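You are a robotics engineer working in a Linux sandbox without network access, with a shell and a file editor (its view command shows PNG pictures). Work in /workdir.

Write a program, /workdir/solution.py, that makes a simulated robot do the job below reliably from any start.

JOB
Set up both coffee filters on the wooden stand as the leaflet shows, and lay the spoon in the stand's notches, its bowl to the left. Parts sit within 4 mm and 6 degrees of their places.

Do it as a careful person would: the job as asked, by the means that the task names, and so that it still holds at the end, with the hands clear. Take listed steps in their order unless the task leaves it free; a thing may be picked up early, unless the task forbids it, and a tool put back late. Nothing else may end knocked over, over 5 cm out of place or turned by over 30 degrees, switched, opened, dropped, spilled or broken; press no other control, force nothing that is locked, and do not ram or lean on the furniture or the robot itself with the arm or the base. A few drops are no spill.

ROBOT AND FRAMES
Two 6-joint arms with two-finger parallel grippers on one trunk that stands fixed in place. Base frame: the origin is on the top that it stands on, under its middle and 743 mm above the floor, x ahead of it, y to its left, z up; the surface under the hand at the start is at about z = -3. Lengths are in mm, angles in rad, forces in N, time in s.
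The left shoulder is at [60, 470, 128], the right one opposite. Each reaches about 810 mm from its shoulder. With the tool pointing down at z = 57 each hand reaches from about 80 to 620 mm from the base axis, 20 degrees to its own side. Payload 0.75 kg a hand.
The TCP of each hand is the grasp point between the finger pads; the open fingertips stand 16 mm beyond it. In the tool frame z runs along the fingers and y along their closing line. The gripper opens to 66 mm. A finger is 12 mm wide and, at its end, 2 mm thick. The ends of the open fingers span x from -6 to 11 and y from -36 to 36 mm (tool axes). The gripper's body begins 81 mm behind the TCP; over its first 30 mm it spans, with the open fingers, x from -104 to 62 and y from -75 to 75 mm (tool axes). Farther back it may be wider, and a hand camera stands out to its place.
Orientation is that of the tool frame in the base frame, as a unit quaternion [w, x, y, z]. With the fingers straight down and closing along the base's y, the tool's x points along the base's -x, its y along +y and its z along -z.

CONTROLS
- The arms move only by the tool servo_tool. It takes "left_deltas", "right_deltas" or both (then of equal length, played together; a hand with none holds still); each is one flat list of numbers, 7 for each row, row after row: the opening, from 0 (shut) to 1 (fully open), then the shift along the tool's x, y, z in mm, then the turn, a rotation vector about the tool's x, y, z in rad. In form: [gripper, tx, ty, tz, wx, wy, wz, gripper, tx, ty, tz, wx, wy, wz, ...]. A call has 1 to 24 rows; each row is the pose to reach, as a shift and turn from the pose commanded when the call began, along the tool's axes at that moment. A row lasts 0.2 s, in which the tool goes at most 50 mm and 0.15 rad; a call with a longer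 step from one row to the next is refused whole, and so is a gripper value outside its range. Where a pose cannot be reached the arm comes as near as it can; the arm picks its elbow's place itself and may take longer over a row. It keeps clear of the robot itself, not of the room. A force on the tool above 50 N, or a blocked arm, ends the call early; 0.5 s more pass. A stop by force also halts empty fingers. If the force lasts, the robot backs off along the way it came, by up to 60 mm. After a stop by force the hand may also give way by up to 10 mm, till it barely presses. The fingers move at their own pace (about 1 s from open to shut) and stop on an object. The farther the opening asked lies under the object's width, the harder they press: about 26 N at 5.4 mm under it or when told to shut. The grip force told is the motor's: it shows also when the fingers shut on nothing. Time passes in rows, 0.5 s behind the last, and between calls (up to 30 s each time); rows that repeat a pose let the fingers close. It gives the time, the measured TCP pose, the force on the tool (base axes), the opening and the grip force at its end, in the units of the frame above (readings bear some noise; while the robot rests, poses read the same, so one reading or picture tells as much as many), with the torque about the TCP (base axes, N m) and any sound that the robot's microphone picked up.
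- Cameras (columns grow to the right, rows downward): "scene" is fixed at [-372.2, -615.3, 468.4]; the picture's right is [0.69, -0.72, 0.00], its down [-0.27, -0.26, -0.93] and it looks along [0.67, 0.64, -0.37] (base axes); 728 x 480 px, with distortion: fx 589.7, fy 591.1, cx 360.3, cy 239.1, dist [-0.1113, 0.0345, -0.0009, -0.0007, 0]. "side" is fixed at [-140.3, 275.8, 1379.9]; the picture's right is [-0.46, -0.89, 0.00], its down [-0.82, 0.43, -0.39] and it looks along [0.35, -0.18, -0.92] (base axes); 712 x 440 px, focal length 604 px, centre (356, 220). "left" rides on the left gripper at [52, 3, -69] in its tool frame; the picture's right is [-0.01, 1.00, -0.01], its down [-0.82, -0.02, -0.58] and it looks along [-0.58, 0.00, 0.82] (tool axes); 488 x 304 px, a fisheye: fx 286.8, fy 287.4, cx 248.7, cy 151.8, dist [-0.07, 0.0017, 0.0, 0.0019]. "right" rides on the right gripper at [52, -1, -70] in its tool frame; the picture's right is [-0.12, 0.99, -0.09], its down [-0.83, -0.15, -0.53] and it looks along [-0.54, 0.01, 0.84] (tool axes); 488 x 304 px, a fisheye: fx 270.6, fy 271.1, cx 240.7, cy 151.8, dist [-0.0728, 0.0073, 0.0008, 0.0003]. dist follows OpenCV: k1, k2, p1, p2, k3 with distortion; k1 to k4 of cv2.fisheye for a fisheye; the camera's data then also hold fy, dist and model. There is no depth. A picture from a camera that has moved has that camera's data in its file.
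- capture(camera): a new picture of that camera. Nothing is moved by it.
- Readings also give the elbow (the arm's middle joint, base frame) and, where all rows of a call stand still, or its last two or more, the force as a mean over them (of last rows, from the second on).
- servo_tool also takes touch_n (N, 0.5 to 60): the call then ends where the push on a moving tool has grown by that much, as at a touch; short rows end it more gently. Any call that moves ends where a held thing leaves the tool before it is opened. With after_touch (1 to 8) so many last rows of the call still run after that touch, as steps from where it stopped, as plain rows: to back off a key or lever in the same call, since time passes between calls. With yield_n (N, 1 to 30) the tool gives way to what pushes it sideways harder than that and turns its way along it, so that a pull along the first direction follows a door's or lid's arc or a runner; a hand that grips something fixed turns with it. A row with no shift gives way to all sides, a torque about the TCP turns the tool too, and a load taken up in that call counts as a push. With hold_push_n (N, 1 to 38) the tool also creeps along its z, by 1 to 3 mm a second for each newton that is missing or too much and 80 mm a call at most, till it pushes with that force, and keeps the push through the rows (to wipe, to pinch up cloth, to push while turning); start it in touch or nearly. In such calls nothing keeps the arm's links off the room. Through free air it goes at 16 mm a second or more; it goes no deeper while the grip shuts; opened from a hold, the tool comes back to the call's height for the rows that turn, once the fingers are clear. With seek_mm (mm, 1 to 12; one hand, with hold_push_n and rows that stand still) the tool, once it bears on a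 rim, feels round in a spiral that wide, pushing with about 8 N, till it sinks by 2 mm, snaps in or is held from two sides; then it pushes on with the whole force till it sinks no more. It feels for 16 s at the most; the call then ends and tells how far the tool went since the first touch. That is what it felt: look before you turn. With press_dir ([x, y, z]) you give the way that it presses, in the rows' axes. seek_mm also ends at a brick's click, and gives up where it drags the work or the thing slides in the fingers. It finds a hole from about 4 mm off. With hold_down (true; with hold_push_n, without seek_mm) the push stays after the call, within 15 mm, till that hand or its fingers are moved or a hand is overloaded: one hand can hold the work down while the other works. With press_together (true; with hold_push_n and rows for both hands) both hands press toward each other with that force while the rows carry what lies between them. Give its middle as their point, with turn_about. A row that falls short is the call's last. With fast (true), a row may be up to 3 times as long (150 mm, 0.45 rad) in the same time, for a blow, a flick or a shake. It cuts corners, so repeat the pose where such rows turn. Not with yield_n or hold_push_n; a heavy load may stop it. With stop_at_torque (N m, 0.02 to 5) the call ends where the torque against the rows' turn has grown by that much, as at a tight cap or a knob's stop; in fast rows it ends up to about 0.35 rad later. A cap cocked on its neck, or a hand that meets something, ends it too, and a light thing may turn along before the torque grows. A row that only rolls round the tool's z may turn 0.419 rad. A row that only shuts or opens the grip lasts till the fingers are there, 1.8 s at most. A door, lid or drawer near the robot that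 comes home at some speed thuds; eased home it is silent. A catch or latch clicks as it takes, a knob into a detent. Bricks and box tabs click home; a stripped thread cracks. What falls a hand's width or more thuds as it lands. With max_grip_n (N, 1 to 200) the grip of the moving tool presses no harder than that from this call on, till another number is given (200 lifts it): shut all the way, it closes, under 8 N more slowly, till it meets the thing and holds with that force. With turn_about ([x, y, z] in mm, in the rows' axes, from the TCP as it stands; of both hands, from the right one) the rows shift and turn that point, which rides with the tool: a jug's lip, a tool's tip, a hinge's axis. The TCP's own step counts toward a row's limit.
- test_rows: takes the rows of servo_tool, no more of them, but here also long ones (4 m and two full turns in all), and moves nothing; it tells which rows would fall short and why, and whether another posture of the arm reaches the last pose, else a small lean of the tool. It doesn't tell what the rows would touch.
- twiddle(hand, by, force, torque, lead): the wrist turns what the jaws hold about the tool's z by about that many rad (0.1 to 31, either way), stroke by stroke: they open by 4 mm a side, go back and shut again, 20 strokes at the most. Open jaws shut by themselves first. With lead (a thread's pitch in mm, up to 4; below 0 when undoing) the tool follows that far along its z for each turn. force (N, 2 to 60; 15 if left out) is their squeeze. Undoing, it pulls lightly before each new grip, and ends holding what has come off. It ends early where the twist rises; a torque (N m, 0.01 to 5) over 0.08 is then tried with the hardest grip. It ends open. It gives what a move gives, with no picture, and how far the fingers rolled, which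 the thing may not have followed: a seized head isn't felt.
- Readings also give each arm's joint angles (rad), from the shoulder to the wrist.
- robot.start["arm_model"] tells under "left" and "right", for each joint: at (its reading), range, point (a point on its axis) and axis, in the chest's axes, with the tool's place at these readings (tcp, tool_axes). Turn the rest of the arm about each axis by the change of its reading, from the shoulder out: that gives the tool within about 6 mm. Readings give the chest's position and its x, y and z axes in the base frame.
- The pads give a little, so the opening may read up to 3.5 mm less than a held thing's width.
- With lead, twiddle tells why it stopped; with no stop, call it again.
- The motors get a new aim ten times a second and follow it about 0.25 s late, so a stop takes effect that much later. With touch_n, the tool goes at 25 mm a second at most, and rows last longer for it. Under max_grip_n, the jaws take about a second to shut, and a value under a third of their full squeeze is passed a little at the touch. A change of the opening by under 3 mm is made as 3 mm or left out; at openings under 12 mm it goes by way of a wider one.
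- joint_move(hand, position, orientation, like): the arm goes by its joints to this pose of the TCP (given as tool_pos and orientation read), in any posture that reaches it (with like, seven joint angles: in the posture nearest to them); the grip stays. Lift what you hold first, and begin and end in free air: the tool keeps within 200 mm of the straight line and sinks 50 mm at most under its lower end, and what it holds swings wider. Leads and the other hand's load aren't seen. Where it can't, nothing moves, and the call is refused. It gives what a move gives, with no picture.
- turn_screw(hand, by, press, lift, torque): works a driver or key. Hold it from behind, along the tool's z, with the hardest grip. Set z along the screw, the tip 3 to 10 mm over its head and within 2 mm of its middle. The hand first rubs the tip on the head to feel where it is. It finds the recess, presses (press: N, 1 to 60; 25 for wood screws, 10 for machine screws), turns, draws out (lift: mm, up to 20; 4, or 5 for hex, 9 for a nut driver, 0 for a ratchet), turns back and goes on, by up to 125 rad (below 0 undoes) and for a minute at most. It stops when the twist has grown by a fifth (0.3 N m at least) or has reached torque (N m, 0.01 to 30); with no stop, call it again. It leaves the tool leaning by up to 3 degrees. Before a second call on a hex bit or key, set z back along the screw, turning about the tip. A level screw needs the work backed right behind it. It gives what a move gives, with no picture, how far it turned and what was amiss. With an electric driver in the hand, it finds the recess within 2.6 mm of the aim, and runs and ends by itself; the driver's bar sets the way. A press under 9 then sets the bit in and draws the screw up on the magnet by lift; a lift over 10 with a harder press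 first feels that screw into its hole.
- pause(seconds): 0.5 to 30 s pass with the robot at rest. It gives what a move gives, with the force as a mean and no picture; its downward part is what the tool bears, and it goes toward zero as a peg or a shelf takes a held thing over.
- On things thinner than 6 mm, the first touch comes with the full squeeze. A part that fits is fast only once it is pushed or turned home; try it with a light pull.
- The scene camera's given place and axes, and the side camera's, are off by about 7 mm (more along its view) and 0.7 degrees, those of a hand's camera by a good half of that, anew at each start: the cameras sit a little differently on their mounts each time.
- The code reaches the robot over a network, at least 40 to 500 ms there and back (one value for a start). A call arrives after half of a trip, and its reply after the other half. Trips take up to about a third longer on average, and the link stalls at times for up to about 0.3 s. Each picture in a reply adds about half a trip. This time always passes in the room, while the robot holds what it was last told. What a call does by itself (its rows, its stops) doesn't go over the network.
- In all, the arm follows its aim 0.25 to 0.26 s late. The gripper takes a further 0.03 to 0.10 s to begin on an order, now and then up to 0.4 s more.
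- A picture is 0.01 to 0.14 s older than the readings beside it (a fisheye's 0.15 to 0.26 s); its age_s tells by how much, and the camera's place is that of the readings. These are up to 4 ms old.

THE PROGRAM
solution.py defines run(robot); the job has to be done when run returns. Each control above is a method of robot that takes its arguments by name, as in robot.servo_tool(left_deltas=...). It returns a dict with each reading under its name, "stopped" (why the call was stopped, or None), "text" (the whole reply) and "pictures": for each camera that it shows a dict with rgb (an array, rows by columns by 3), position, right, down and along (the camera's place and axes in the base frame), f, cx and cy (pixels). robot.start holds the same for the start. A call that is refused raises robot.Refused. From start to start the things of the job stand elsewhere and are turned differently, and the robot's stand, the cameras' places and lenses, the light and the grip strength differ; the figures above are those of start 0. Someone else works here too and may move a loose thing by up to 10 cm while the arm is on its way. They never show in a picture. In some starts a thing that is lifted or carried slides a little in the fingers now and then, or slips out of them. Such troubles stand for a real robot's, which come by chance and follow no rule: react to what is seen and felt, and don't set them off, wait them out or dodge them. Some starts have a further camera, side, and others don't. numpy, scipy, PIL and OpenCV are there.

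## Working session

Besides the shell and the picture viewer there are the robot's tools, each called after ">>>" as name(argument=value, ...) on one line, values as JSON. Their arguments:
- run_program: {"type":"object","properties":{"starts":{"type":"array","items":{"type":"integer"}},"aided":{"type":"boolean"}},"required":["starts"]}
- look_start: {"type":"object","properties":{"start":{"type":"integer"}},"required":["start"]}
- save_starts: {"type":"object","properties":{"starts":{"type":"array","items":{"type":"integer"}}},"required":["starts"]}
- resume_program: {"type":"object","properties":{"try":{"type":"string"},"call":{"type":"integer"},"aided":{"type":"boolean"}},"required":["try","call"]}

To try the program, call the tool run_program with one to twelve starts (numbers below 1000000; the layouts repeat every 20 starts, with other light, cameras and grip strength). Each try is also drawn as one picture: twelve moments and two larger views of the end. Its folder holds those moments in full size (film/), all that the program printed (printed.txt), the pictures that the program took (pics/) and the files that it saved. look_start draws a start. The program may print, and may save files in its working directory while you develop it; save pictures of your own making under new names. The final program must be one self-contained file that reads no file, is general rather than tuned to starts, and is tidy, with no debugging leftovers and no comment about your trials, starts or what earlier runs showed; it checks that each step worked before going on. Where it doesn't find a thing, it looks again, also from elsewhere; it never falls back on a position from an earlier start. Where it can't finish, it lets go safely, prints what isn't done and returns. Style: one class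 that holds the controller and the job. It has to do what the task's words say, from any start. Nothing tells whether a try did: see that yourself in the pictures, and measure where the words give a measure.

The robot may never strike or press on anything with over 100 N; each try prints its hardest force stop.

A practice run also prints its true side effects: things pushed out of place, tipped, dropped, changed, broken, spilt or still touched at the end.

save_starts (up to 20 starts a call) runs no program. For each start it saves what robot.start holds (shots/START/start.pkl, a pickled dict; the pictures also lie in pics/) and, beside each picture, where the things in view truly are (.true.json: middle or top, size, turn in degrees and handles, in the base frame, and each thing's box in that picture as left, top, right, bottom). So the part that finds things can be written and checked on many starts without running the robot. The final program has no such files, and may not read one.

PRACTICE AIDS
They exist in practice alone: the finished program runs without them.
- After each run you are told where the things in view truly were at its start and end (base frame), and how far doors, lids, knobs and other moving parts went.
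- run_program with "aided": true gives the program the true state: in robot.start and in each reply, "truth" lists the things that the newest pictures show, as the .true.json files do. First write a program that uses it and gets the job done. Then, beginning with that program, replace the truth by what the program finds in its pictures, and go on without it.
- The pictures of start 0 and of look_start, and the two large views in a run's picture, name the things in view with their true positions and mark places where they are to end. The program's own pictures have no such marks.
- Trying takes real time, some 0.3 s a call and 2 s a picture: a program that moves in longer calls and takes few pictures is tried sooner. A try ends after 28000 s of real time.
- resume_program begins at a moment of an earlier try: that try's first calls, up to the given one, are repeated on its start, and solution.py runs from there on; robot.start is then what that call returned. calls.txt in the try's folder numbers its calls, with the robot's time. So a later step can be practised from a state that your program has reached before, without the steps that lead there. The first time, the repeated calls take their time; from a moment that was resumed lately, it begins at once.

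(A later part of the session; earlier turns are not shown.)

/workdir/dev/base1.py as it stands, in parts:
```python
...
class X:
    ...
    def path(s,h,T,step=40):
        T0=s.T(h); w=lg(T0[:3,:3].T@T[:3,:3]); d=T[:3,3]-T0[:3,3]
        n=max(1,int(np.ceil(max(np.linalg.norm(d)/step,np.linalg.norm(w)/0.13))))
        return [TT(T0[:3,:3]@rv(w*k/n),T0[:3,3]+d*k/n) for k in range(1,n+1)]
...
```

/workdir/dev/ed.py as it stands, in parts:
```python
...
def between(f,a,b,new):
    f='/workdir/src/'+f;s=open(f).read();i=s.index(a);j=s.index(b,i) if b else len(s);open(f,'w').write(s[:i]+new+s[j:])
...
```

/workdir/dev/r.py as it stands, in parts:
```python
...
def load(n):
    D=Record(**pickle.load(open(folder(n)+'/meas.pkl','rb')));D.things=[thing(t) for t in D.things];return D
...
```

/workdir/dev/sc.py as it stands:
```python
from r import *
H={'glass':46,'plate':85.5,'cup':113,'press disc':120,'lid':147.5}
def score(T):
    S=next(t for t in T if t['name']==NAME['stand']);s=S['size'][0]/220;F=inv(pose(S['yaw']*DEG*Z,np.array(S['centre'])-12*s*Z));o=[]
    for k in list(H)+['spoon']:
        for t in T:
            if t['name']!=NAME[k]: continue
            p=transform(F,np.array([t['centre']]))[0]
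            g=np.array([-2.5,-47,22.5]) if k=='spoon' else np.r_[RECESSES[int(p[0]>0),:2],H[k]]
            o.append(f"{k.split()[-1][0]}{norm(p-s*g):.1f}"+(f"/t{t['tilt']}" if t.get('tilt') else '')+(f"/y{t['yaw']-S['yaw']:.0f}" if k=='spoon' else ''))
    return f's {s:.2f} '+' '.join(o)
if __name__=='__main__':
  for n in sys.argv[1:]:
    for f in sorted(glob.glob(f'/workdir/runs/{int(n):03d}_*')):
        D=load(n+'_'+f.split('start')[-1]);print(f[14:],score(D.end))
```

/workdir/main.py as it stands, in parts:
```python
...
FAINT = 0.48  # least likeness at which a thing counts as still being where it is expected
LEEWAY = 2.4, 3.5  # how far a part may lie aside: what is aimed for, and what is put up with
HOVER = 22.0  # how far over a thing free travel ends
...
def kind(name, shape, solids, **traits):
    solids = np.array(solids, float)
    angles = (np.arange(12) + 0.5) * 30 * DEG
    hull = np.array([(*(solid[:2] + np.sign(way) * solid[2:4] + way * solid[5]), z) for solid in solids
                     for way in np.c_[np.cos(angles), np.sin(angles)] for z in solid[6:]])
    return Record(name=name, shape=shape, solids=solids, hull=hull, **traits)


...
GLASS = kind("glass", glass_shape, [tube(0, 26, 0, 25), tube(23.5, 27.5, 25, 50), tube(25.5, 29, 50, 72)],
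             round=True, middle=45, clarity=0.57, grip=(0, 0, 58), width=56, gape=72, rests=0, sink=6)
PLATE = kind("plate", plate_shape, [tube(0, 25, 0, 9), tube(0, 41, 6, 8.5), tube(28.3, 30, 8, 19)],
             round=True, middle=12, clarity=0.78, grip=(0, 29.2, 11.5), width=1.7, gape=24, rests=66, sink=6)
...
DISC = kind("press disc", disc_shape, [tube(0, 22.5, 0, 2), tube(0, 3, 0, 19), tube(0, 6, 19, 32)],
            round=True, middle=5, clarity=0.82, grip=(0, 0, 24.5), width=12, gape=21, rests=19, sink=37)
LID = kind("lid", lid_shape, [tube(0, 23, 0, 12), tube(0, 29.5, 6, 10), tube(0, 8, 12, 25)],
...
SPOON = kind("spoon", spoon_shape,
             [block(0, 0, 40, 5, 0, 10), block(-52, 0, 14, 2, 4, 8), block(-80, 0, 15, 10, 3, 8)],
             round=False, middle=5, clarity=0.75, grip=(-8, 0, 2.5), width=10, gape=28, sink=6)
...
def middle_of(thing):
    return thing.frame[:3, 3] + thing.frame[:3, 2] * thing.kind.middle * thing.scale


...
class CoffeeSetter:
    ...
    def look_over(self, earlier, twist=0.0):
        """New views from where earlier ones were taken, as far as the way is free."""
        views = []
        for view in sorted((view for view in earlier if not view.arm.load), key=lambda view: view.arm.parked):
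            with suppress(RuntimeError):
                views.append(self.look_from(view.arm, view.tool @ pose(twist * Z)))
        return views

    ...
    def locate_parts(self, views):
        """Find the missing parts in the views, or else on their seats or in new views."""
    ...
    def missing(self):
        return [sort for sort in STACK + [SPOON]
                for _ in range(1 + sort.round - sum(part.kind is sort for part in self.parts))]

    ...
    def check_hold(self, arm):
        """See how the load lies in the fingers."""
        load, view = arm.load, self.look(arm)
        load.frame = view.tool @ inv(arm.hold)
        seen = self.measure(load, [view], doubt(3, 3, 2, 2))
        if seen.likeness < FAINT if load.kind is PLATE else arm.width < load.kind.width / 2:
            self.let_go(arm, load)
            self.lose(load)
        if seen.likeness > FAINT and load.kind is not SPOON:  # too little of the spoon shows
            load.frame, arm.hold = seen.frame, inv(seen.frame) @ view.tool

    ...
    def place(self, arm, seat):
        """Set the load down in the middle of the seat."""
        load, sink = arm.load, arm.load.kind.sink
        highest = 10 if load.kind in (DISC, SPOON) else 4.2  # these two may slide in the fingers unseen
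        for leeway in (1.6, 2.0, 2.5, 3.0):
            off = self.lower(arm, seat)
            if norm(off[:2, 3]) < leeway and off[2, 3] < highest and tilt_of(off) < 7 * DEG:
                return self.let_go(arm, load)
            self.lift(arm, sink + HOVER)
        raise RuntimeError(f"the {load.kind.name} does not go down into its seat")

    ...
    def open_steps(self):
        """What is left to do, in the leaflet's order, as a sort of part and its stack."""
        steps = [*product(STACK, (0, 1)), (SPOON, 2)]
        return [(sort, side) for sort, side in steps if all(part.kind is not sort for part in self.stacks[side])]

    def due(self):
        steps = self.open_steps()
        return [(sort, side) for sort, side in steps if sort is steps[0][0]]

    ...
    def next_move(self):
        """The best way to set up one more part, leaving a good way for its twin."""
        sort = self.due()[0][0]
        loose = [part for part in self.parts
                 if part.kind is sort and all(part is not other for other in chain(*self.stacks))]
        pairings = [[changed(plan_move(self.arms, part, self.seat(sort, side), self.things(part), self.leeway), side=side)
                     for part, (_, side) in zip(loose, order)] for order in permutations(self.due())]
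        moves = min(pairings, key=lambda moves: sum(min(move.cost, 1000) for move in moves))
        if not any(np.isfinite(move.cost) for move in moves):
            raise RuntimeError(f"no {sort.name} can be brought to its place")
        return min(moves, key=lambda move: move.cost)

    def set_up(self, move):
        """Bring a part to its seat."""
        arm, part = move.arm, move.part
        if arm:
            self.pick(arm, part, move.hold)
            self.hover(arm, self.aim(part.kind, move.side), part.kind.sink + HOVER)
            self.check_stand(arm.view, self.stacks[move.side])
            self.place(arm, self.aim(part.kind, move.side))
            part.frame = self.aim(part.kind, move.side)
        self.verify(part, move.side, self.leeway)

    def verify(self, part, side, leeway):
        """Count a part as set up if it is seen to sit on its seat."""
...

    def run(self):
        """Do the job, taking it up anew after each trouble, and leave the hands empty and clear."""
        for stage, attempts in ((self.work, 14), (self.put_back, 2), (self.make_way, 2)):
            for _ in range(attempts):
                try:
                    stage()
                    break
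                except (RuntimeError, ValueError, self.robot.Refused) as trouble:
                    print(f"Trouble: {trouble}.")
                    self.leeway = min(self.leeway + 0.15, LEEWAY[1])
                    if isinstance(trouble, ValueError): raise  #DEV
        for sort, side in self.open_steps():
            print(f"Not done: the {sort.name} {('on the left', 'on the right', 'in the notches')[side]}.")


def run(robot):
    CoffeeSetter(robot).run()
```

View /workdir/tmp/m.png

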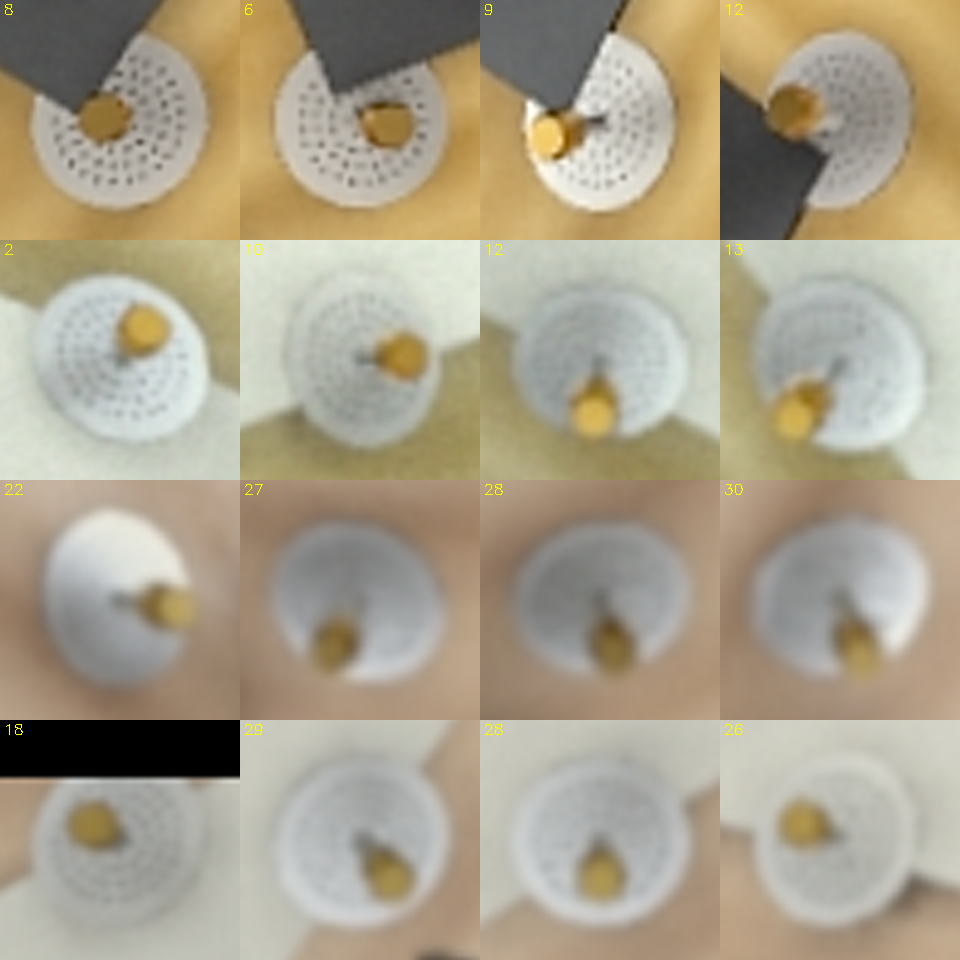

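```bash
cd /workdir && cat > tmp/e.py <<'E'
import sys;sys.path.insert(0,'dev');from ed import *
sub(F,'middle=5, clarity=0.82','middle=5, clarity=0.79')
sub(C,'''        if seen.likeness > FAINT and load.kind is not SPOON:  # too little of the spoon shows
''','''        unsure = {DISC.name: 2.5, SPOON.name: np.inf}.get(load.kind.name, 0)  # little of these two shows
        if seen.likeness > FAINT and norm(middle_of(seen) - middle_of(load)) > unsure:
''')
sub(C,'for leeway in (1.6, 2.0, 2.5, 3.0):','for leeway in (1.4, 1.9, 2.4, 3.0):')
sub(C,'''        sort = self.due()[0][0]
''','''        sort = self.due()[0][0]
        if sort in self.missing():
            self.locate_parts(self.look_over(self.overview))
''')
between(C,'    def run(self):','def run(robot)','''    def persist(self, stage, patience):
        """Take a stage up anew after each trouble, until that has led no further so many times."""
        fewest, failures = np.inf, 0
        while failures < patience:
            try:
                return stage()
            except (RuntimeError, ValueError, self.robot.Refused) as trouble:
                print(f"Trouble: {trouble}.")
                if isinstance(trouble, ValueError): raise  #DEV
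            left = len(self.open_steps())
            fewest, failures = min(fewest, left), 1 + failures * (left >= fewest)
            self.leeway = np.interp(failures, (1, 5), LEEWAY)

    def run(self):
        """Do the job, and leave the hands empty and clear."""
        self.persist(self.work, 7)
        self.persist(self.put_back, 2)
        self.persist(self.make_way, 2)
        for sort, side in self.open_steps():
            print(f"Not done: the {sort.name} {('on the left', 'on the right', 'in the notches')[side]}.")


''')
E
python3 tmp/e.py && ./mk dev/log.py && python3 - <<'E'
import sys;sys.path.insert(0,'/workdir')
from main import *
try: print(GLASS in [PLATE,GLASS])
except Exception as e: print('ERR',e)
E
```

```text
True
```

```bash
cd /workdir && cat > tmp/e.py <<'E'
import sys;sys.path.insert(0,'dev');from ed import *
sub(C,'''        self.verify(part, move.side, self.leeway)
''','''        self.verify(part, move.side, self.leeway)
        self.leeway = LEEWAY[0]
''')
sub(H,'LEEWAY = 2.4, 3.5','LEEWAY = 2.2, 3.5')
E
python3 tmp/e.py && ./mk dev/log.py
```

```text
(no output)
```

>>> run_program(starts=[39,28,23,20,21,24,25,27,30,35,19], aided=true)

```text
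start 39: the program ran to its end; ended at 1924 s after 1036 calls; force stops 0; side effects: none; picture: runs/027_start39/film.png
truly, at the start (base frame, mm): wooden coffee stand middle [305.0, -14.0, 14.0], turned -91.0 degrees; coffee glass middle [53.0, 138.0, 28.0], turned 60.0 degrees; filter plate middle [403.0, 326.0, 9.0], turned -179.0 degrees; filter cup middle [360.0, 193.0, 29.0], turned 17.0 degrees; coffee press disc middle [129.0, -108.0, 18.0], turned -76.0 degrees; filter lid middle [167.0, 368.0, 5.0], turned 121.0 degrees; coffee glass middle [306.0, -176.0, 37.0], turned 86.0 degrees; filter plate middle [294.0, -318.0, 12.0], turned -83.0 degrees; filter cup middle [168.0, -227.0, 29.0], turned -39.0 degrees; coffee press disc middle [30.0, -105.0, 9.0], turned -27.0 degrees; filter lid middle [152.0, -327.0, 15.0], turned -161.0 degrees; coffee spoon middle [176.0, -3.0, 20.0], turned 89.0 degrees; coffee set leaflet middle [515.0, -18.0, 126.0], turned -91.0 degrees; white board middle [266.0, -13.0, -2.0], turned -91.0 degrees; spoon rest middle [177.0, 23.0, 12.0], turned 89.0 degrees
truly, at the end (base frame, mm): wooden coffee stand middle [305.0, -14.0, 14.0], turned -91.0 degrees; coffee glass middle [322.0, 40.0, 46.0], turned 62.0 degrees; filter plate middle [322.0, 40.0, 84.0], turned -3.0 degrees; filter cup middle [323.0, 39.0, 110.0], turned 17.0 degrees; coffee press disc middle [325.0, 38.0, 117.0], turned -78.0 degrees; filter lid middle [324.0, 38.0, 143.0], turned -134.0 degrees; coffee glass middle [321.0, -68.0, 46.0], turned 85.0 degrees; filter plate middle [322.0, -68.0, 84.0], turned -88.0 degrees; filter cup middle [322.0, -67.0, 110.0], turned -40.0 degrees; coffee press disc middle [322.0, -67.0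, 117.0], turned -26.0 degrees; filter lid middle [322.0, -67.0, 143.0], turned -160.0 degrees; coffee spoon middle [262.0, -9.0, 25.0], turned -91.0 degrees; light switch rocker middle [662.0, 499.0, 496.0], turned to 7.0 degrees (shut -7.0, open 7.0)
truly, parts that move: light switch rocker turns from -7 (shut) to 7 (open) degrees: 7 at the start, 7 to 7 on the way, 7 at the end
Trouble: the glass was not where it should be.
Trouble: the cup does not sit right.
calls 1035 pics 145 clock 1923 real 1809 cpu 115

start 28: the program ran to its end; ended at 2006 s after 1209 calls; force stops 0; side effects: none; picture: runs/027_start28/film.png
truly, at the start (base frame, mm): wooden coffee stand middle [398.0, 88.0, 13.0], turned -82.0 degrees; coffee glass middle [411.0, 260.0, 37.0], turned -80.0 degrees; filter plate middle [380.0, 354.0, 11.0], turned 54.0 degrees; filter cup middle [176.0, 376.0, 24.0], turned 44.0 degrees; coffee press disc middle [195.0, 460.0, 7.0], turned -83.0 degrees; filter lid middle [279.0, 248.0, 14.0], turned -79.0 degrees; coffee glass middle [399.0, -344.0, 27.0], turned -179.0 degrees; filter plate middle [509.0, -260.0, 8.0], turned -16.0 degrees; filter cup middle [169.0, -100.0, 19.0], turned -54.0 degrees; coffee press disc middle [464.0, -168.0, 17.0], turned 137.0 degrees; filter lid middle [296.0, -123.0, 14.0], turned 124.0 degrees; coffee spoon middle [270.0, 73.0, 19.0], turned -79.0 degrees; white board middle [348.0, 78.0, -4.0], turned -87.0 degrees; spoon rest middle [274.0, 52.0, 11.0], turned -80.0 degrees; coffee set leaflet middle [595.0, 133.0, 124.0], turned -86.0 degrees; red gift box left lid wing middle [281.0, -763.0, -7.0], turned to 0.0 degrees (shut 90.0, open 0.0)
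truly, at the end (base frame, mm): wooden coffee stand middle [398.0, 88.0, 13.0], turned -82.0 degrees; coffee glass middle [407.0, 146.0, 47.0], turned -104.0 degrees; filter plate middle [408.0, 145.0, 86.0], turned 18.0 degrees; filter cup middle [409.0, 145.0, 113.0], turned -67.0 degrees; coffee press disc middle [195.0, 460.0, 7.0], turned -83.0 degrees; filter lid middle [279.0, 248.0, 14.0], turned -79.0 degrees; coffee glass middle [424.0, 35.0, 47.0], turned -148.0 degrees; filter plate middle [423.0, 36.0, 86.0], turned 45.0 degrees; filter cup middle [423.0, 36.0, 113.0], turned -12.0 degrees; coffee press disc middle [464.0, -168.0, 17.0], turned 137.0 degrees; filter lid middle [296.0, -123.0, 14.0], turned 124.0 degrees; coffee spoon middle [270.0, 73.0, 19.0], turned -79.0 degrees; red gift box left lid wing middle [281.0, -763.0, -7.0], turned to 0.0 degrees (shut 90.0, open 0.0); red gift box left back ear middle [202.0, -760.0, -7.0], turned to 0.0 degrees (shut 90.0, open 0.0); red gift box left wall top middle [123.0, -720.0, -7.0], turned to -0.0 degrees (shut 90.0, open 0.0)
truly, parts that move: red gift box left lid wing turns from 90 (shut) to 0 (open) degrees: 0 at the start, 0 to 0 on the way, 0 at the end; red gift box left back ear turns from 90 (shut) to 0 (open) degrees: 0 at the start, 0 to 0 on the way, 0 at the end; red gift box left wall top turns from 90 (shut) to 0 (open) degrees: -0 at the start, -0 to -0 on the way, -0 at the end; red gift box left inner wall turns from 90 (shut) to 0 (open) degrees: -0 at the start, -0 to -0 on the way, -0 at the end
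Trouble: the plate does not sit right.
Trouble: the fingers missed the cup.
Trouble: the fingers missed the cup.
Trouble: the fingers missed the cup.
Trouble: the fingers missed the press disc.
Trouble: the fingers missed the press disc.
Trouble: the fingers missed the press disc.
Trouble: the fingers missed the press disc.
Trouble: the fingers missed the press disc.
Trouble: the fingers missed the press disc.
Trouble: the fingers missed the press disc.
Not done: the press disc on the left.
Not done: the press disc on the right.
Not done: the lid on the left.
Not done: the lid on the right.
Not done: the spoon in the notches.
calls 1208 pics 173 clock 2006 real 1761 cpu 151

start 23: the program ran to its end; ended at 2304 s after 1236 calls; force stops 0; side effects: none; picture: runs/027_start23/film.png
truly, at the start (base frame, mm): wooden coffee stand middle [380.0, -6.0, 13.0], turned -87.0 degrees; coffee glass middle [441.0, 177.0, 38.0], turned 32.0 degrees; filter plate middle [477.0, 298.0, 7.0], turned 113.0 degrees; filter cup middle [367.0, 169.0, 29.0], turned 25.0 degrees; coffee press disc middle [182.0, 331.0, 14.0], turned -86.0 degrees; filter lid middle [192.0, 102.0, 10.0], turned 7.0 degrees; coffee glass middle [210.0, -366.0, 33.0], turned 145.0 degrees; filter plate middle [428.0, -186.0, 10.0], turned 7.0 degrees; filter cup middle [264.0, -146.0, 29.0], turned 36.0 degrees; coffee press disc middle [329.0, -394.0, 7.0], turned -104.0 degrees; filter lid middle [197.0, -269.0, 8.0], turned 6.0 degrees; coffee spoon middle [257.0, -11.0, 19.0], turned 93.0 degrees; white board middle [344.0, -6.0, -5.0], turned -87.0 degrees; spoon rest middle [255.0, 18.0, 10.0], turned 93.0 degrees; coffee set leaflet middle [608.0, 17.0, 123.0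], turned -85.0 degrees
truly, at the end (base frame, mm): wooden coffee stand middle [380.0, -6.0, 13.0], turned -87.0 degrees; coffee glass middle [395.0, 54.0, 48.0], turned 36.0 degrees; filter plate middle [395.0, 54.0, 90.0], turned 130.0 degrees; filter cup middle [396.0, 54.0, 119.0], turned 33.0 degrees; coffee press disc middle [396.0, 53.0, 127.0], turned 39.0 degrees; filter lid middle [396.0, 54.0, 156.0], turned 97.0 degrees; coffee glass middle [402.0, -65.0, 48.0], turned -89.0 degrees; filter plate middle [402.0, -65.0, 90.0], turned -47.0 degrees; filter cup middle [402.0, -65.0, 119.0], turned 41.0 degrees; coffee press disc middle [402.0, -65.0, 127.0], turned -101.0 degrees; filter lid middle [403.0, -65.0, 156.0], turned -33.0 degrees; coffee spoon middle [332.0, -8.0, 24.0], turned -87.0 degrees
truly, parts that move: light switch rocker turns from -7 (shut) to 7 (open) degrees: 7 at the start, 7 to 7 on the way, 7 at the end; red gift box left inner wall turns from 90 (shut) to 0 (open) degrees: -0 at the start, -0 to -0 on the way, -0 at the end
Trouble: the cup does not sit right.
Trouble: the cup does not sit right.
Trouble: the press disc does not sit right.
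Trouble: the press disc does not sit right.
calls 1235 pics 163 clock 2304 real 2028 cpu 112

start 20: the program ran to its end; ended at 1163 s after 648 calls; force stops 0; side effects: none; picture: runs/027_start20/film.png
truly, at the start (base frame, mm): wooden coffee stand middle [324.0, 5.0, 19.0], turned -93.0 degrees; coffee glass middle [142.0, 311.0, 36.0], turned -19.0 degrees; filter plate middle [380.0, 204.0, 16.0], turned 145.0 degrees; filter cup middle [311.0, 311.0, 34.0], turned 113.0 degrees; coffee press disc middle [442.0, 418.0, 13.0], turned -1.0 degrees; filter lid middle [226.0, 145.0, 19.0], turned -26.0 degrees; coffee glass middle [523.0, -280.0, 32.0], turned -49.0 degrees; filter plate middle [194.0, -358.0, 8.0], turned -15.0 degrees; filter cup middle [222.0, -236.0, 34.0], turned -4.0 degrees; coffee press disc middle [128.0, -249.0, 20.0], turned 174.0 degrees; filter lid middle [104.0, -159.0, 9.0], turned -45.0 degrees; coffee spoon middle [208.0, 7.0, 24.0], turned -94.0 degrees; coffee set leaflet middle [545.0, 9.0, 130.0], turned -95.0 degrees; white board middle [286.0, 7.0, 2.0], turned -93.0 degrees; spoon rest middle [206.0, -20.0, 16.0], turned -94.0 degrees
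truly, at the end (base frame, mm): wooden coffee stand middle [324.0, 5.0, 19.0], turned -93.0 degrees; coffee glass middle [343.0, 60.0, 52.0], turned -97.0 degrees; filter plate middle [343.0, 60.0, 91.0], turned 143.0 degrees; filter cup middle [311.0, 311.0, 34.0], turned 113.0 degrees; coffee press disc middle [442.0, 418.0, 13.0], turned -1.0 degrees; filter lid middle [226.0, 145.0, 19.0], turned -26.0 degrees; coffee glass middle [337.0, -51.0, 52.0], turned -53.0 degrees; filter plate middle [194.0, -358.0, 8.0], turned -15.0 degrees; filter cup middle [222.0, -236.0, 34.0], turned -4.0 degrees; coffee press disc middle [128.0, -249.0, 20.0], turned 174.0 degrees; filter lid middle [104.0, -159.0, 9.0], turned -45.0 degrees; coffee spoon middle [208.0, 7.0, 24.0], turned -94.0 degrees; light switch rocker middle [701.0, 504.0, 500.0], turned to 7.0 degrees (shut -7.0, open 7.0)
truly, parts that move: light switch rocker turns from -7 (shut) to 7 (open) degrees: 7 at the start, 7 to 7 on the way, 7 at the end
Trouble: the plate does not sit right.
Trouble: the glass does not sit right.
Trouble: no glass can be brought to its place.
Trouble: no glass can be brought to its place.
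Trouble: no glass can be brought to its place.
Trouble: no glass can be brought to its place.
Trouble: no glass can be brought to its place.
Not done: the glass on the left.
Not done: the plate on the left.
Not done: the plate on the right.
Not done: the cup on the left.
Not done: the cup on the right.
Not done: the press disc on the left.
Not done: the press disc on the right.
Not done: the lid on the left.
Not done: the lid on the right.
Not done: the spoon in the notches.
calls 647 pics 147 clock 1163 real 1142 cpu 117

start 21: the program ran to its end; ended at 1404 s after 846 calls; force stops 0; side effects: none; picture: runs/027_start21/film.png
truly, at the start (base frame, mm): wooden coffee stand middle [330.0, -71.0, 11.0], turned -92.0 degrees; coffee glass middle [395.0, 168.0, 34.0], turned -86.0 degrees; filter plate middle [333.0, 278.0, 1.0], turned 10.0 degrees; filter cup middle [124.0, 141.0, 16.0], turned -113.0 degrees; coffee press disc middle [0.0, 99.0, 5.0], turned -138.0 degrees; filter lid middle [278.0, 168.0, 12.0], turned -50.0 degrees; coffee glass middle [315.0, -325.0, 34.0], turned 53.0 degrees; filter plate middle [436.0, -397.0, 4.0], turned 17.0 degrees; filter cup middle [363.0, -249.0, 26.0], turned 29.0 degrees; coffee press disc middle [267.0, 96.0, 15.0], turned -132.0 degrees; filter lid middle [115.0, -280.0, 2.0], turned 92.0 degrees; coffee spoon middle [211.0, -71.0, 17.0], turned 90.0 degrees; coffee set leaflet middle [545.0, -102.0, 123.0], turned -92.0 degrees; white board middle [290.0, -70.0, -5.0], turned -92.0 degrees; spoon rest middle [211.0, -45.0, 9.0], turned 90.0 degrees
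truly, at the end (base frame, mm): wooden coffee stand middle [330.0, -71.0, 11.0], turned -92.0 degrees; coffee glass middle [348.0, -19.0, 43.0], turned -87.0 degrees; filter plate middle [348.0, -20.0, 80.0], turned -65.0 degrees; filter cup middle [348.0, -20.0, 105.0], turned -115.0 degrees; coffee press disc middle [347.0, -20.0, 112.0], turned -138.0 degrees; filter lid middle [348.0, -20.0, 137.0], turned -52.0 degrees; coffee glass middle [344.0, -125.0, 43.0], turned 52.0 degrees; filter plate middle [344.0, -126.0, 80.0], turned 102.0 degrees; filter cup middle [344.0, -125.0, 105.0], turned 28.0 degrees; coffee press disc middle [343.0, -125.0, 112.0], turned -135.0 degrees; filter lid middle [345.0, -125.0, 137.0], turned 90.0 degrees; coffee spoon middle [287.0, -69.0, 21.0], turned -92.0 degrees; light switch rocker middle [691.0, 438.0, 493.0], turned to 7.0 degrees (shut -7.0, open 7.0)
truly, parts that move: light switch rocker turns from -7 (shut) to 7 (open) degrees: 7 at the start, 7 to 7 on the way, 7 at the end
calls 845 pics 117 clock 1404 real 1331 cpu 100

start 24: the program ran to its end; ended at 860 s after 406 calls; force stops 0; side effects: none; picture: runs/027_start24/film.png
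truly, at the start (base frame, mm): wooden coffee stand middle [236.0, -31.0, 18.0], turned -97.0 degrees; coffee glass middle [186.0, 206.0, 43.0], turned -9.0 degrees; filter plate middle [201.0, 361.0, 6.0], turned -179.0 degrees; filter cup middle [272.0, 270.0, 34.0], turned -155.0 degrees; coffee press disc middle [80.0, 139.0, 22.0], turned 35.0 degrees; filter lid middle [31.0, 246.0, 9.0], turned -149.0 degrees; coffee glass middle [249.0, -199.0, 43.0], turned 15.0 degrees; filter plate middle [221.0, -329.0, 15.0], turned 32.0 degrees; filter cup middle [131.0, -186.0, 34.0], turned -56.0 degrees; coffee press disc middle [30.0, -219.0, 17.0], turned 71.0 degrees; filter lid middle [57.0, -319.0, 18.0], turned 57.0 degrees; coffee spoon middle [112.0, -4.0, 24.0], turned -101.0 degrees; coffee set leaflet middle [455.0, 14.0, 129.0], turned -95.0 degrees; white board middle [189.0, -26.0, 1.0], turned -93.0 degrees; spoon rest middle [107.0, -32.0, 15.0], turned -101.0 degrees
truly, at the end (base frame, mm): wooden coffee stand middle [236.0, -31.0, 18.0], turned -97.0 degrees; coffee glass middle [262.0, 25.0, 53.0], turned -15.0 degrees; filter plate middle [261.0, 24.0, 94.0], turned 81.0 degrees; filter cup middle [272.0, 270.0, 34.0], turned -155.0 degrees; coffee press disc middle [80.0, 139.0, 22.0], turned 35.0 degrees; filter lid middle [31.0, 246.0, 9.0], turned -149.0 degrees; coffee glass middle [248.0, -91.0, 53.0], turned 24.0 degrees; filter plate middle [249.0, -91.0, 94.0], turned 84.0 degrees; filter cup middle [249.0, -90.0, 122.0], turned -61.0 degrees; coffee press disc middle [30.0, -219.0, 17.0], turned 71.0 degrees; filter lid middle [57.0, -319.0, 18.0], turned 57.0 degrees; coffee spoon middle [112.0, -4.0, 24.0], turned -101.0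 degrees; light switch rocker middle [600.0, 484.0, 499.0], turned to 7.0 degrees (shut -7.0, open 7.0)
truly, parts that move: light switch rocker turns from -7 (shut) to 7 (open) degrees: 7 at the start, 7 to 7 on the way, 7 at the end
Trouble: there is no free way for the hand.
Trouble: there is no free way for the hand.
Trouble: there is no free way for the hand.
Trouble: there is no free way for the hand.
Trouble: there is no free way for the hand.
Trouble: there is no free way for the hand.
Trouble: there is no free way for the hand.
Trouble: there is no free way for the hand.
Trouble: there is no free way for the hand.
Not done: the cup on the left.
Not done: the press disc on the left.
Not done: the press disc on the right.
Not done: the lid on the left.
Not done: the lid on the right.
Not done: the spoon in the notches.
calls 405 pics 69 clock 855 real 919 cpu 74

start 25: the program ran to its end; ended at 1832 s after 898 calls; force stops 0; side effects: none; picture: runs/027_start25/film.png
truly, at the start (base frame, mm): wooden coffee stand middle [333.0, -26.0, 14.0], turned -85.0 degrees; coffee glass middle [336.0, 243.0, 37.0], turned 1.0 degrees; filter plate middle [403.0, 330.0, 7.0], turned -11.0 degrees; filter cup middle [237.0, 220.0, 29.0], turned -34.0 degrees; coffee press disc middle [128.0, -76.0, 8.0], turned 80.0 degrees; filter lid middle [254.0, 323.0, 10.0], turned -157.0 degrees; coffee glass middle [350.0, -488.0, 27.0], turned -139.0 degrees; filter plate middle [439.0, -339.0, 10.0], turned 106.0 degrees; filter cup middle [268.0, -212.0, 29.0], turned -119.0 degrees; coffee press disc middle [329.0, -297.0, 18.0], turned 11.0 degrees; filter lid middle [183.0, -264.0, 15.0], turned -90.0 degrees; coffee spoon middle [215.0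, -25.0, 20.0], turned 80.0 degrees; white board middle [291.0, -17.0, -2.0], turned -89.0 degrees; spoon rest middle [220.0, 0.0, 12.0], turned 80.0 degrees; coffee set leaflet middle [549.0, -39.0, 126.0], turned -89.0 degrees
truly, at the end (base frame, mm): wooden coffee stand middle [334.0, -26.0, 14.0], turned -85.0 degrees; coffee glass middle [345.0, 27.0, 46.0], turned 7.0 degrees; filter plate middle [345.0, 28.0, 83.0], turned -108.0 degrees; filter cup middle [345.0, 29.0, 109.0], turned -28.0 degrees; coffee press disc middle [346.0, 28.0, 116.0], turned 83.0 degrees; filter lid middle [345.0, 28.0, 141.0], turned 120.0 degrees; coffee glass middle [354.0, -77.0, 46.0], turned -132.0 degrees; filter plate middle [355.0, -78.0, 83.0], turned 83.0 degrees; filter cup middle [354.0, -77.0, 109.0], turned -115.0 degrees; coffee press disc middle [355.0, -77.0, 116.0], turned 16.0 degrees; filter lid middle [355.0, -77.0, 141.0], turned -86.0 degrees; coffee spoon middle [291.0, -28.0, 25.0], turned -85.0 degrees; light switch rocker middle [663.0, 480.0, 496.0], turned to 7.0 degrees (shut -7.0, open 7.0)
truly, parts that move: light switch rocker turns from -7 (shut) to 7 (open) degrees: 7 at the start, 7 to 7 on the way, 7 at the end; red gift box left lid wing turns from 90 (shut) to 0 (open) degrees: 0 at the start, 0 to 0 on the way, 0 at the end
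calls 897 pics 119 clock 1831 real 1686 cpu 114

start 27: the program ran to its end; ended at 3821 s after 1755 calls; force stops 0; side effects: none; picture: runs/027_start27/film.png
truly, at the start (base frame, mm): wooden coffee stand middle [367.0, 3.0, 14.0], turned -93.0 degrees; coffee glass middle [363.0, 273.0, 39.0], turned -2.0 degrees; filter plate middle [467.0, 289.0, 11.0], turned 75.0 degrees; filter cup middle [256.0, 397.0, 21.0], turned 142.0 degrees; coffee press disc middle [128.0, 112.0, 8.0], turned 45.0 degrees; filter lid middle [223.0, 308.0, 14.0], turned -45.0 degrees; coffee glass middle [508.0, -320.0, 29.0], turned 71.0 degrees; filter plate middle [157.0, -174.0, 8.0], turned 179.0 degrees; filter cup middle [216.0, -328.0, 27.0], turned 10.0 degrees; coffee press disc middle [163.0, -30.0, 13.0], turned 111.0 degrees; filter lid middle [314.0, -317.0, 14.0], turned 11.0 degrees; coffee spoon middle [240.0, 24.0, 20.0], turned 86.0 degrees; spoon rest middle [242.0, 53.0, 11.0], turned 86.0 degrees; white board middle [319.0, 8.0, -4.0], turned -95.0 degrees; coffee set leaflet middle [577.0, -36.0, 124.0], turned -93.0 degrees
truly, at the end (base frame, mm): wooden coffee stand middle [367.0, 3.0, 14.0], turned -93.0 degrees; coffee glass middle [390.0, 61.0, 49.0], turned -7.0 degrees; filter plate middle [390.0, 60.0, 91.0], turned 70.0 degrees; filter cup middle [388.0, 59.0, 119.0], turned 136.0 degrees; coffee press disc middle [388.0, 59.0, 127.0], turned 42.0 degrees; filter lid middle [390.0, 60.0, 156.0], turned -48.0 degrees; coffee glass middle [382.0, -58.0, 49.0], turned 66.0 degrees; filter plate middle [383.0, -58.0, 91.0], turned 21.0 degrees; filter cup middle [384.0, -58.0, 119.0], turned 18.0 degrees; coffee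 press disc middle [383.0, -58.0, 127.0], turned 32.0 degrees; filter lid middle [383.0, -57.0, 156.0], turned -98.0 degrees; coffee spoon middle [319.0, 7.0, 25.0], turned -93.0 degrees
truly, parts that move: light switch rocker turns from -7 (shut) to 7 (open) degrees: 7 at the start, 7 to 7 on the way, 7 at the end
Trouble: the press disc does not sit right.
Trouble: the lid was not where it should be.
calls 1754 pics 302 clock 3820 real 3013 cpu 161

start 30: the program ran to its end; ended at 3658 s after 2017 calls; force stops 0; side effects: none; picture: runs/027_start30/film.png
truly, at the start (base frame, mm): wooden coffee stand middle [402.0, -61.0, 17.0], turned 84.0 degrees; coffee glass middle [314.0, 271.0, 39.0], turned 175.0 degrees; filter plate middle [373.0, 386.0, 6.0], turned -34.0 degrees; filter cup middle [318.0, 167.0, 32.0], turned -17.0 degrees; coffee press disc middle [124.0, 223.0, 11.0], turned 69.0 degrees; filter lid middle [220.0, 267.0, 17.0], turned -167.0 degrees; coffee glass middle [497.0, -241.0, 39.0], turned 153.0 degrees; filter plate middle [313.0, -352.0, 14.0], turned -116.0 degrees; filter cup middle [243.0, -235.0, 32.0], turned -9.0 degrees; coffee press disc middle [376.0, 95.0, 20.0], turned -35.0 degrees; filter lid middle [462.0, -367.0, 8.0], turned -176.0 degrees; coffee spoon middle [250.0, -9.0, 22.0], turned 96.0 degrees; white board middle [339.0, 0.0, 1.0], turned -84.0 degrees; spoon rest middle [248.0, 17.0, 14.0], turned 96.0 degrees; coffee set leaflet middle [597.0, 69.0, 129.0], turned -85.0 degrees
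truly, at the end (base frame, mm): wooden coffee stand middle [402.0, -62.0, 17.0], turned -95.0 degrees; coffee glass middle [422.0, -13.0, 48.0], turned 156.0 degrees; filter plate middle [422.0, -12.0, 85.0], turned -109.0 degrees; filter cup middle [423.0, -13.0, 110.0], turned -25.0 degrees; coffee press disc middle [423.0, -12.0, 117.0], turned -85.0 degrees; filter lid middle [220.0, 267.0, 17.0], turned -167.0 degrees; coffee glass middle [414.0, -115.0, 48.0], turned 148.0 degrees; filter plate middle [413.0, -115.0, 85.0], turned -118.0 degrees; filter cup middle [411.0, -116.0, 110.0], turned -9.0 degrees; coffee press disc middle [412.0, -116.0, 117.0], turned -28.0 degrees; filter lid middle [412.0, -117.0, 142.0], turned 178.0 degrees; coffee spoon middle [250.0, -9.0, 22.0], turned 96.0 degrees; light switch rocker middle [667.0, 558.0, 499.0], turned to 7.0 degrees (shut -7.0, open 7.0)
truly, parts that move: light switch rocker turns from -7 (shut) to 7 (open) degrees: 7 at the start, 7 to 7 on the way, 7 at the end
Trouble: the press disc does not sit right.
Trouble: the lid does not sit right.
Trouble: the cup does not sit right.
Trouble: the cup was not where it should be.
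Trouble: the cup was not where it should be.
Trouble: the cup does not sit right.
Trouble: the cup was not where it should be.
Trouble: no cup can be brought to its place.
Not done: the cup on the right.
Not done: the press disc on the right.
Not done: the lid on the left.
Not done: the lid on the right.
Not done: the spoon in the notches.
calls 2016 pics 442 clock 3658 real 2877 cpu 230

start 35: the program ran to its end; ended at 1874 s after 933 calls; force stops 0; side effects: none; picture: runs/027_start35/film.png
truly, at the start (base frame, mm): wooden coffee stand middle [357.0, -47.0, 13.0], turned -88.0 degrees; coffee glass middle [319.0, 168.0, 39.0], turned -52.0 degrees; filter plate middle [449.0, 316.0, 7.0], turned 103.0 degrees; filter cup middle [166.0, -57.0, 26.0], turned -83.0 degrees; coffee press disc middle [233.0, 188.0, 18.0], turned 19.0 degrees; filter lid middle [285.0, 303.0, 14.0], turned 110.0 degrees; coffee glass middle [108.0, -153.0, 30.0], turned 173.0 degrees; filter plate middle [394.0, -376.0, 11.0], turned -137.0 degrees; filter cup middle [247.0, -165.0, 31.0], turned -163.0 degrees; coffee press disc middle [190.0, 104.0, 18.0], turned 99.0 degrees; filter lid middle [252.0, -323.0, 14.0], turned 86.0 degrees; coffee spoon middle [241.0, -37.0, 20.0], turned 82.0 degrees; spoon rest middle [245.0, -7.0, 11.0], turned 82.0 degrees; white board middle [319.0, -35.0, -4.0], turned -87.0 degrees; coffee set leaflet middle [577.0, -41.0, 124.0], turned -83.0 degrees
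truly, at the end (base frame, mm): wooden coffee stand middle [357.0, -46.0, 13.0], turned -88.0 degrees; coffee glass middle [374.0, 16.0, 50.0], turned -51.0 degrees; filter plate middle [374.0, 16.0, 92.0], turned 59.0 degrees; filter cup middle [375.0, 15.0, 122.0], turned -24.0 degrees; coffee press disc middle [374.0, 15.0, 129.0], turned 20.0 degrees; filter lid middle [375.0, 15.0, 159.0], turned 111.0 degrees; coffee glass middle [378.0, -107.0, 50.0], turned 173.0 degrees; filter plate middle [377.0, -107.0, 92.0], turned -138.0 degrees; filter cup middle [378.0, -106.0, 122.0], turned -162.0 degrees; coffee press disc middle [378.0, -106.0, 129.0], turned 105.0 degrees; filter lid middle [379.0, -106.0, 159.0], turned 86.0 degrees; coffee spoon middle [306.0, -47.0, 25.0], turned -88.0 degrees
truly, parts that move: light switch rocker turns from -7 (shut) to 7 (open) degrees: 7 at the start, 7 to 7 on the way, 7 at the end
calls 932 pics 118 clock 1873 real 1675 cpu 94

start 19: the program ran to its end; ended at 1634 s after 991 calls; force stops 0; side effects: none; picture: runs/027_start19/film.png
truly, at the start (base frame, mm): wooden coffee stand middle [305.0, -14.0, 14.0], turned -91.0 degrees; coffee glass middle [53.0, 138.0, 28.0], turned 60.0 degrees; filter plate middle [403.0, 326.0, 9.0], turned -179.0 degrees; filter cup middle [360.0, 193.0, 29.0], turned 17.0 degrees; coffee press disc middle [129.0, -108.0, 18.0], turned -76.0 degrees; filter lid middle [167.0, 368.0, 5.0], turned 121.0 degrees; coffee glass middle [306.0, -176.0, 37.0], turned 86.0 degrees; filter plate middle [294.0, -318.0, 12.0], turned -83.0 degrees; filter cup middle [168.0, -227.0, 29.0], turned -39.0 degrees; coffee press disc middle [30.0, -105.0, 9.0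], turned -27.0 degrees; filter lid middle [152.0, -327.0, 15.0], turned -161.0 degrees; coffee spoon middle [176.0, -3.0, 20.0], turned 89.0 degrees; coffee set leaflet middle [515.0, -18.0, 126.0], turned -91.0 degrees; white board middle [266.0, -13.0, -2.0], turned -91.0 degrees; spoon rest middle [177.0, 23.0, 12.0], turned 89.0 degrees
truly, at the end (base frame, mm): wooden coffee stand middle [305.0, -14.0, 14.0], turned -91.0 degrees; coffee glass middle [323.0, 39.0, 46.0], turned 55.0 degrees; filter plate middle [322.0, 40.0, 84.0], turned 79.0 degrees; filter cup middle [323.0, 39.0, 110.0], turned 18.0 degrees; coffee press disc middle [324.0, 40.0, 117.0], turned -78.0 degrees; filter lid middle [324.0, 38.0, 143.0], turned -178.0 degrees; coffee glass middle [321.0, -68.0, 46.0], turned 85.0 degrees; filter plate middle [322.0, -68.0, 84.0], turned -85.0 degrees; filter cup middle [323.0, -68.0, 110.0], turned -40.0 degrees; coffee press disc middle [323.0, -66.0, 117.0], turned -27.0 degrees; filter lid middle [323.0, -69.0, 143.0], turned -162.0 degrees; coffee spoon middle [262.0, -10.0, 25.0], turned -91.0 degrees; light switch rocker middle [662.0, 499.0, 496.0], turned to 7.0 degrees (shut -7.0, open 7.0)
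truly, parts that move: light switch rocker turns from -7 (shut) to 7 (open) degrees: 7 at the start, 7 to 7 on the way, 7 at the end
Trouble: the lid was not where it should be.
calls 990 pics 138 clock 1634 real 1601 cpu 109
```

```bash
cd /workdir; (cd dev; python3 sc.py 27); ./lg 27_24 360 | head -30; ./lg 27_20 100 | grep -vE "creep|lift|grip" | head -70
```

```text
027_start19 s 0.95 g0.3 g0.6 p1.5 p1.0 c0.1 c1.9 d1.5 d2.4 l1.4 l2.4 s2.1/y0
027_start20 s 0.98 g1.9 g1.8 p1.8 p349.6/t4 c267.8 c234.5 d388.5 d307.8/t22 l197.9 l295.4 s70.3/y-1
027_start21 s 0.93 g0.8 g1.6 p1.0 p2.5 c0.8 c1.6 d1.7 d2.3 l0.9 l1.3 s2.0/y0
027_start23 s 1.06 g1.4 g1.3 p1.3 p1.2 c1.0 c1.2 d1.3 d0.9 l0.6 l1.3 s2.8/y0
027_start24 s 1.03 g1.1 g0.7 p0.5 p1.7 c261.5 c1.7 d240.2 d276.4/t14 l352.9 l328.6 s78.6/y-4
027_start25 s 0.94 g1.6 g1.5 p1.3 p1.1 c1.6 c1.5 d0.5 d0.6 l1.4 l0.7 s1.8/y0
027_start27 s 1.05 g1.4 g1.8 p1.3 p1.6 c1.8 c2.1 d1.7 d1.6 l1.3 l0.7 s1.5/y0
027_start28 s 0.99 g1.3 g1.2 p0.5 p0.6 c1.2 c0.5 d396.4 d231.7 l211.6 l242.9 s82.6/y3
027_start30 s 0.92 g1.5 g0.4 p1.1 p1.1 c1.0 c3.2 d0.4 d2.3 l367.0 l2.9 s118.8/y191
027_start35 s 1.08 g1.1 g1.5 p1.1 p2.0 c0.8 c0.6 d0.4 d0.7 l0.7 l0.6 s2.1/y0
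027_start39 s 0.95 g1.5 g0.6 p1.5 p1.0 c0.1 c1.0 d2.2 d1.0 l1.4 l1.0 s2.7/y0
360 creep 8 from [0.4 0.1 -19.7] to [-0.3 -0.3 -0.9] j3 126
361 grip 0 -> 53.9 15.3 [-0.7 -0.5 -1.1]
362 lift 25 n1 went [0.6 -0.3 24.3]
364 meas cup [64] like 0.94 d [-0.7 0.2 0.2] tilt 0.4>0.0
368 meas cup [65] like 0.91 d [0. 0.1 -1.5] tilt 0.6>0.6
368 meas stand [65] like 0.64 d [-0.4 0.3 -0.5] tilt 0.0>0.0
373 creep 5 from [1.4 0.2 -11.9] to [-0.2 0.1 0.2] j3 83
390 land 17 off [0.9 0.4 0.3] [-2.6, -5.8, 4.9]
392 meas cup [66] like 0.91 d [-0.3 -0.4 1.1] tilt 2.2>2.5
392 LOWERED cup [0. -0.1 1.5] tilt 2.5
394 grip 66 -> 65.6 0.1 [0. 0. 0.]
395 lift 40 n1 went [-2.1 -3.9 36.3]
395 placed off [-0. -0.1 1.5] polar [63.3 424.4 190.2 5.2 0.2 -2.2]
402 meas cup [67, 68] like 1.06 d [1.7 1.6 0.] tilt 0.0>0.4
402 DONE cup [55.1 18.8 85.] tilt 0.4 calls 65
402 PICK cup left [274.6 269.8 3.1] tilt 0 polar [-43. 294.7 63. -1.9 0. -6.8]
405 FAIL pick there is no free way for the hand
318 SURVEY stand [316.1 7.5 7.6] -93 s 0.983 like 1.04 li1.04 pr1.01 pl0.99 cu0.98 cu0.89 gl1.19 pl0.85 pr0.81
326 meas stand [96, 97] like 1.11 d [-0.2 -0.1 0.3] tilt 0.0>0.0
326 PICK glass right [517.5 -277.5 -2.2] tilt 0 polar [22.5 496.6 70.8 -82.5 0.1 -0.3]
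330 meas glass [98] like 1.40 d [0.2 -0.4 0.2] tilt 0.3>0.1
335 meas glass [98, 99] like 1.27 d [0.2 0.3 0.] tilt 0.1>0.1
353 meas glass [100] like 1.01 d [0.1 0.2 -0.1] tilt 2.0>1.7
359 meas glass [101] like 1.21 d [0. -0.1 -0.3] tilt 1.5>1.5
359 meas stand [101] like 0.74 d [0.3 0.7 -0.1] tilt 0.0>0.0
379 land 13 off [-0.3 0.3 0.5] [-5.1, -8.1, 0.6]
381 meas glass [102] like 1.39 d [0. 0.1 0.2] tilt 0.9>1.0
381 LOWERED glass [-0.4 0.1 0.9] tilt 1.0
384 placed off [-0.4 0.1 0.9] polar [57.1 500.3 124.2 -120.2 2.9 0.5]
392 meas glass [103, 104] like 1.42 d [-0.4 -0.2 -1.] tilt 0.0>0.1
392 DONE glass [56.2 17.6 9.] tilt 0.1 calls 66
392 PICK glass left [141.4 312.3 2.] tilt 13 polar [-66.1 172.4 74.2 37.6 4.2 -4.9]
398 meas glass [105] like 1.07 d [0.6 0.2 -1.7] tilt 12.6>12.8
401 meas glass [105, 106] like 0.99 d [0.2 -0. 0.1] tilt 12.8>13.1
422 meas glass [107] like 0.97 d [-0.1 0. 0.4] tilt 13.9>13.5
427 meas glass [108] like 1.50 d [0.1 0.1 0.3] tilt 1.5>1.7
430 meas glass [109] like 1.38 d [-0. -0.1 -0.3] tilt 0.4>0.7
430 meas stand [109] like 0.62 d [0.5 -0.1 0.] tilt 0.0>0.0
448 land 9 off [-0.8 1.5 0.6] [-7.7, 10.5, -2.4]
450 meas glass [110] like 1.55 d [0. 0. 0.2] tilt 0.6>0.7
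450 LOWERED glass [-1.5 -0.3 0.9] tilt 0.7
470 land 10 off [-0.2 0.5 -0.2] [-2.3, 3.5, 2.7]
472 meas glass [111] like 1.55 d [-0. 0. 0.1] tilt 1.4>1.4
472 LOWERED glass [-0.3 -0.2 -0.2] tilt 1.4
475 placed off [-0.3 0.3 -0.2] polar [-56.3 495.9 125.9 -50.6 3.5 2.7]
482 meas glass [112, 113] like 1.33 d [-0.6 1.8 -0.5] tilt 0.0>0.4
482 DONE glass [-57.9 17. 9.5] tilt 0.4 calls 90
482 PICK plate left [371.6 206.8 5.4] tilt 1 polar [-36.2 414.8 32.2 -8.7 -0.9 1.]
485 meas plate [114] like 1.09 d [0.7 0.6 0.7] tilt 1.3>2.4
488 meas plate [114, 115] like 1.05 d [0.2 0.3 0.1] tilt 2.4>3.4
506 meas plate [116] like 0.73 d [0.2 0.4 -0.8] tilt 3.2>2.7
510 meas plate [117] like 0.86 d [0.6 0.3 1.8] tilt 0.4>4.8
513 meas plate [118] like 0.97 d [0.5 -0.2 -0.8] tilt 0.3>3.9
516 meas plate [119] like 0.99 d [-0.3 -0.3 -1.5] tilt 0.2>1.0
516 meas stand [119] like 1.12 d [0.5 0.5 0.6] tilt 0.0>0.0
546 land 8 off [-0.5 0.7 -1.3] [-7.2, 10.1, -1.7]
548 meas plate [120] like 0.96 d [-0.1 0.2 0.3] tilt 0.8>1.1
548 LOWERED plate [-0.7 0.9 -1.3] tilt 1.1
551 placed off [-0.7 0.9 -1.3] polar [-52.7 491.3 140.2 5.2 3.3 -1.4]
558 meas plate [121, 122] like 1.04 d [-1.2 0.6 -0.7] tilt 0.0>0.8
558 FAIL set_up the plate does not sit right
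565 meas stand [123, 124] like 0.87 d [0.5 0.6 -0.2] tilt 0.0>0.0
572 meas glass [125, 126] like 0.99 d [2. -0.7 1.1] tilt 0.4>5.6
580 meas stand [127, 128] like 0.84 d [0. 0.3 0.3] tilt 0.0>0.0
588 meas glass [129, 130] like 1.16 d [-0.8 -0.3 1.2] tilt 0.1>0.4
595 meas stand [131, 132] like 0.86 d [-0. -0.3 -0.2] tilt 0.0>0.0
602 meas glass [133, 134] like 1.15 d [0.1 0.4 0.6] tilt 0.4>0.4
609 meas stand [135, 136] like 0.87 d [-0.1 0.3 0.] tilt 0.0>0.0
616 meas glass [137, 138] like 1.17 d [-0. -0.3 -0.2] tilt 0.4>0.3
623 meas stand [139, 140] like 0.86 d [-0. -0.3 0.] tilt 0.0>0.0
630 meas glass [141, 142] like 1.17 d [0. 0.1 -0.2] tilt 0.3>0.5
637 meas stand [143, 144] like 0.86 d [0.2 -0. 0.1] tilt 0.0>0.0
644 meas glass [145, 146] like 1.13 d [-0.2 0.1 0.2] tilt 0.5>0.3
```

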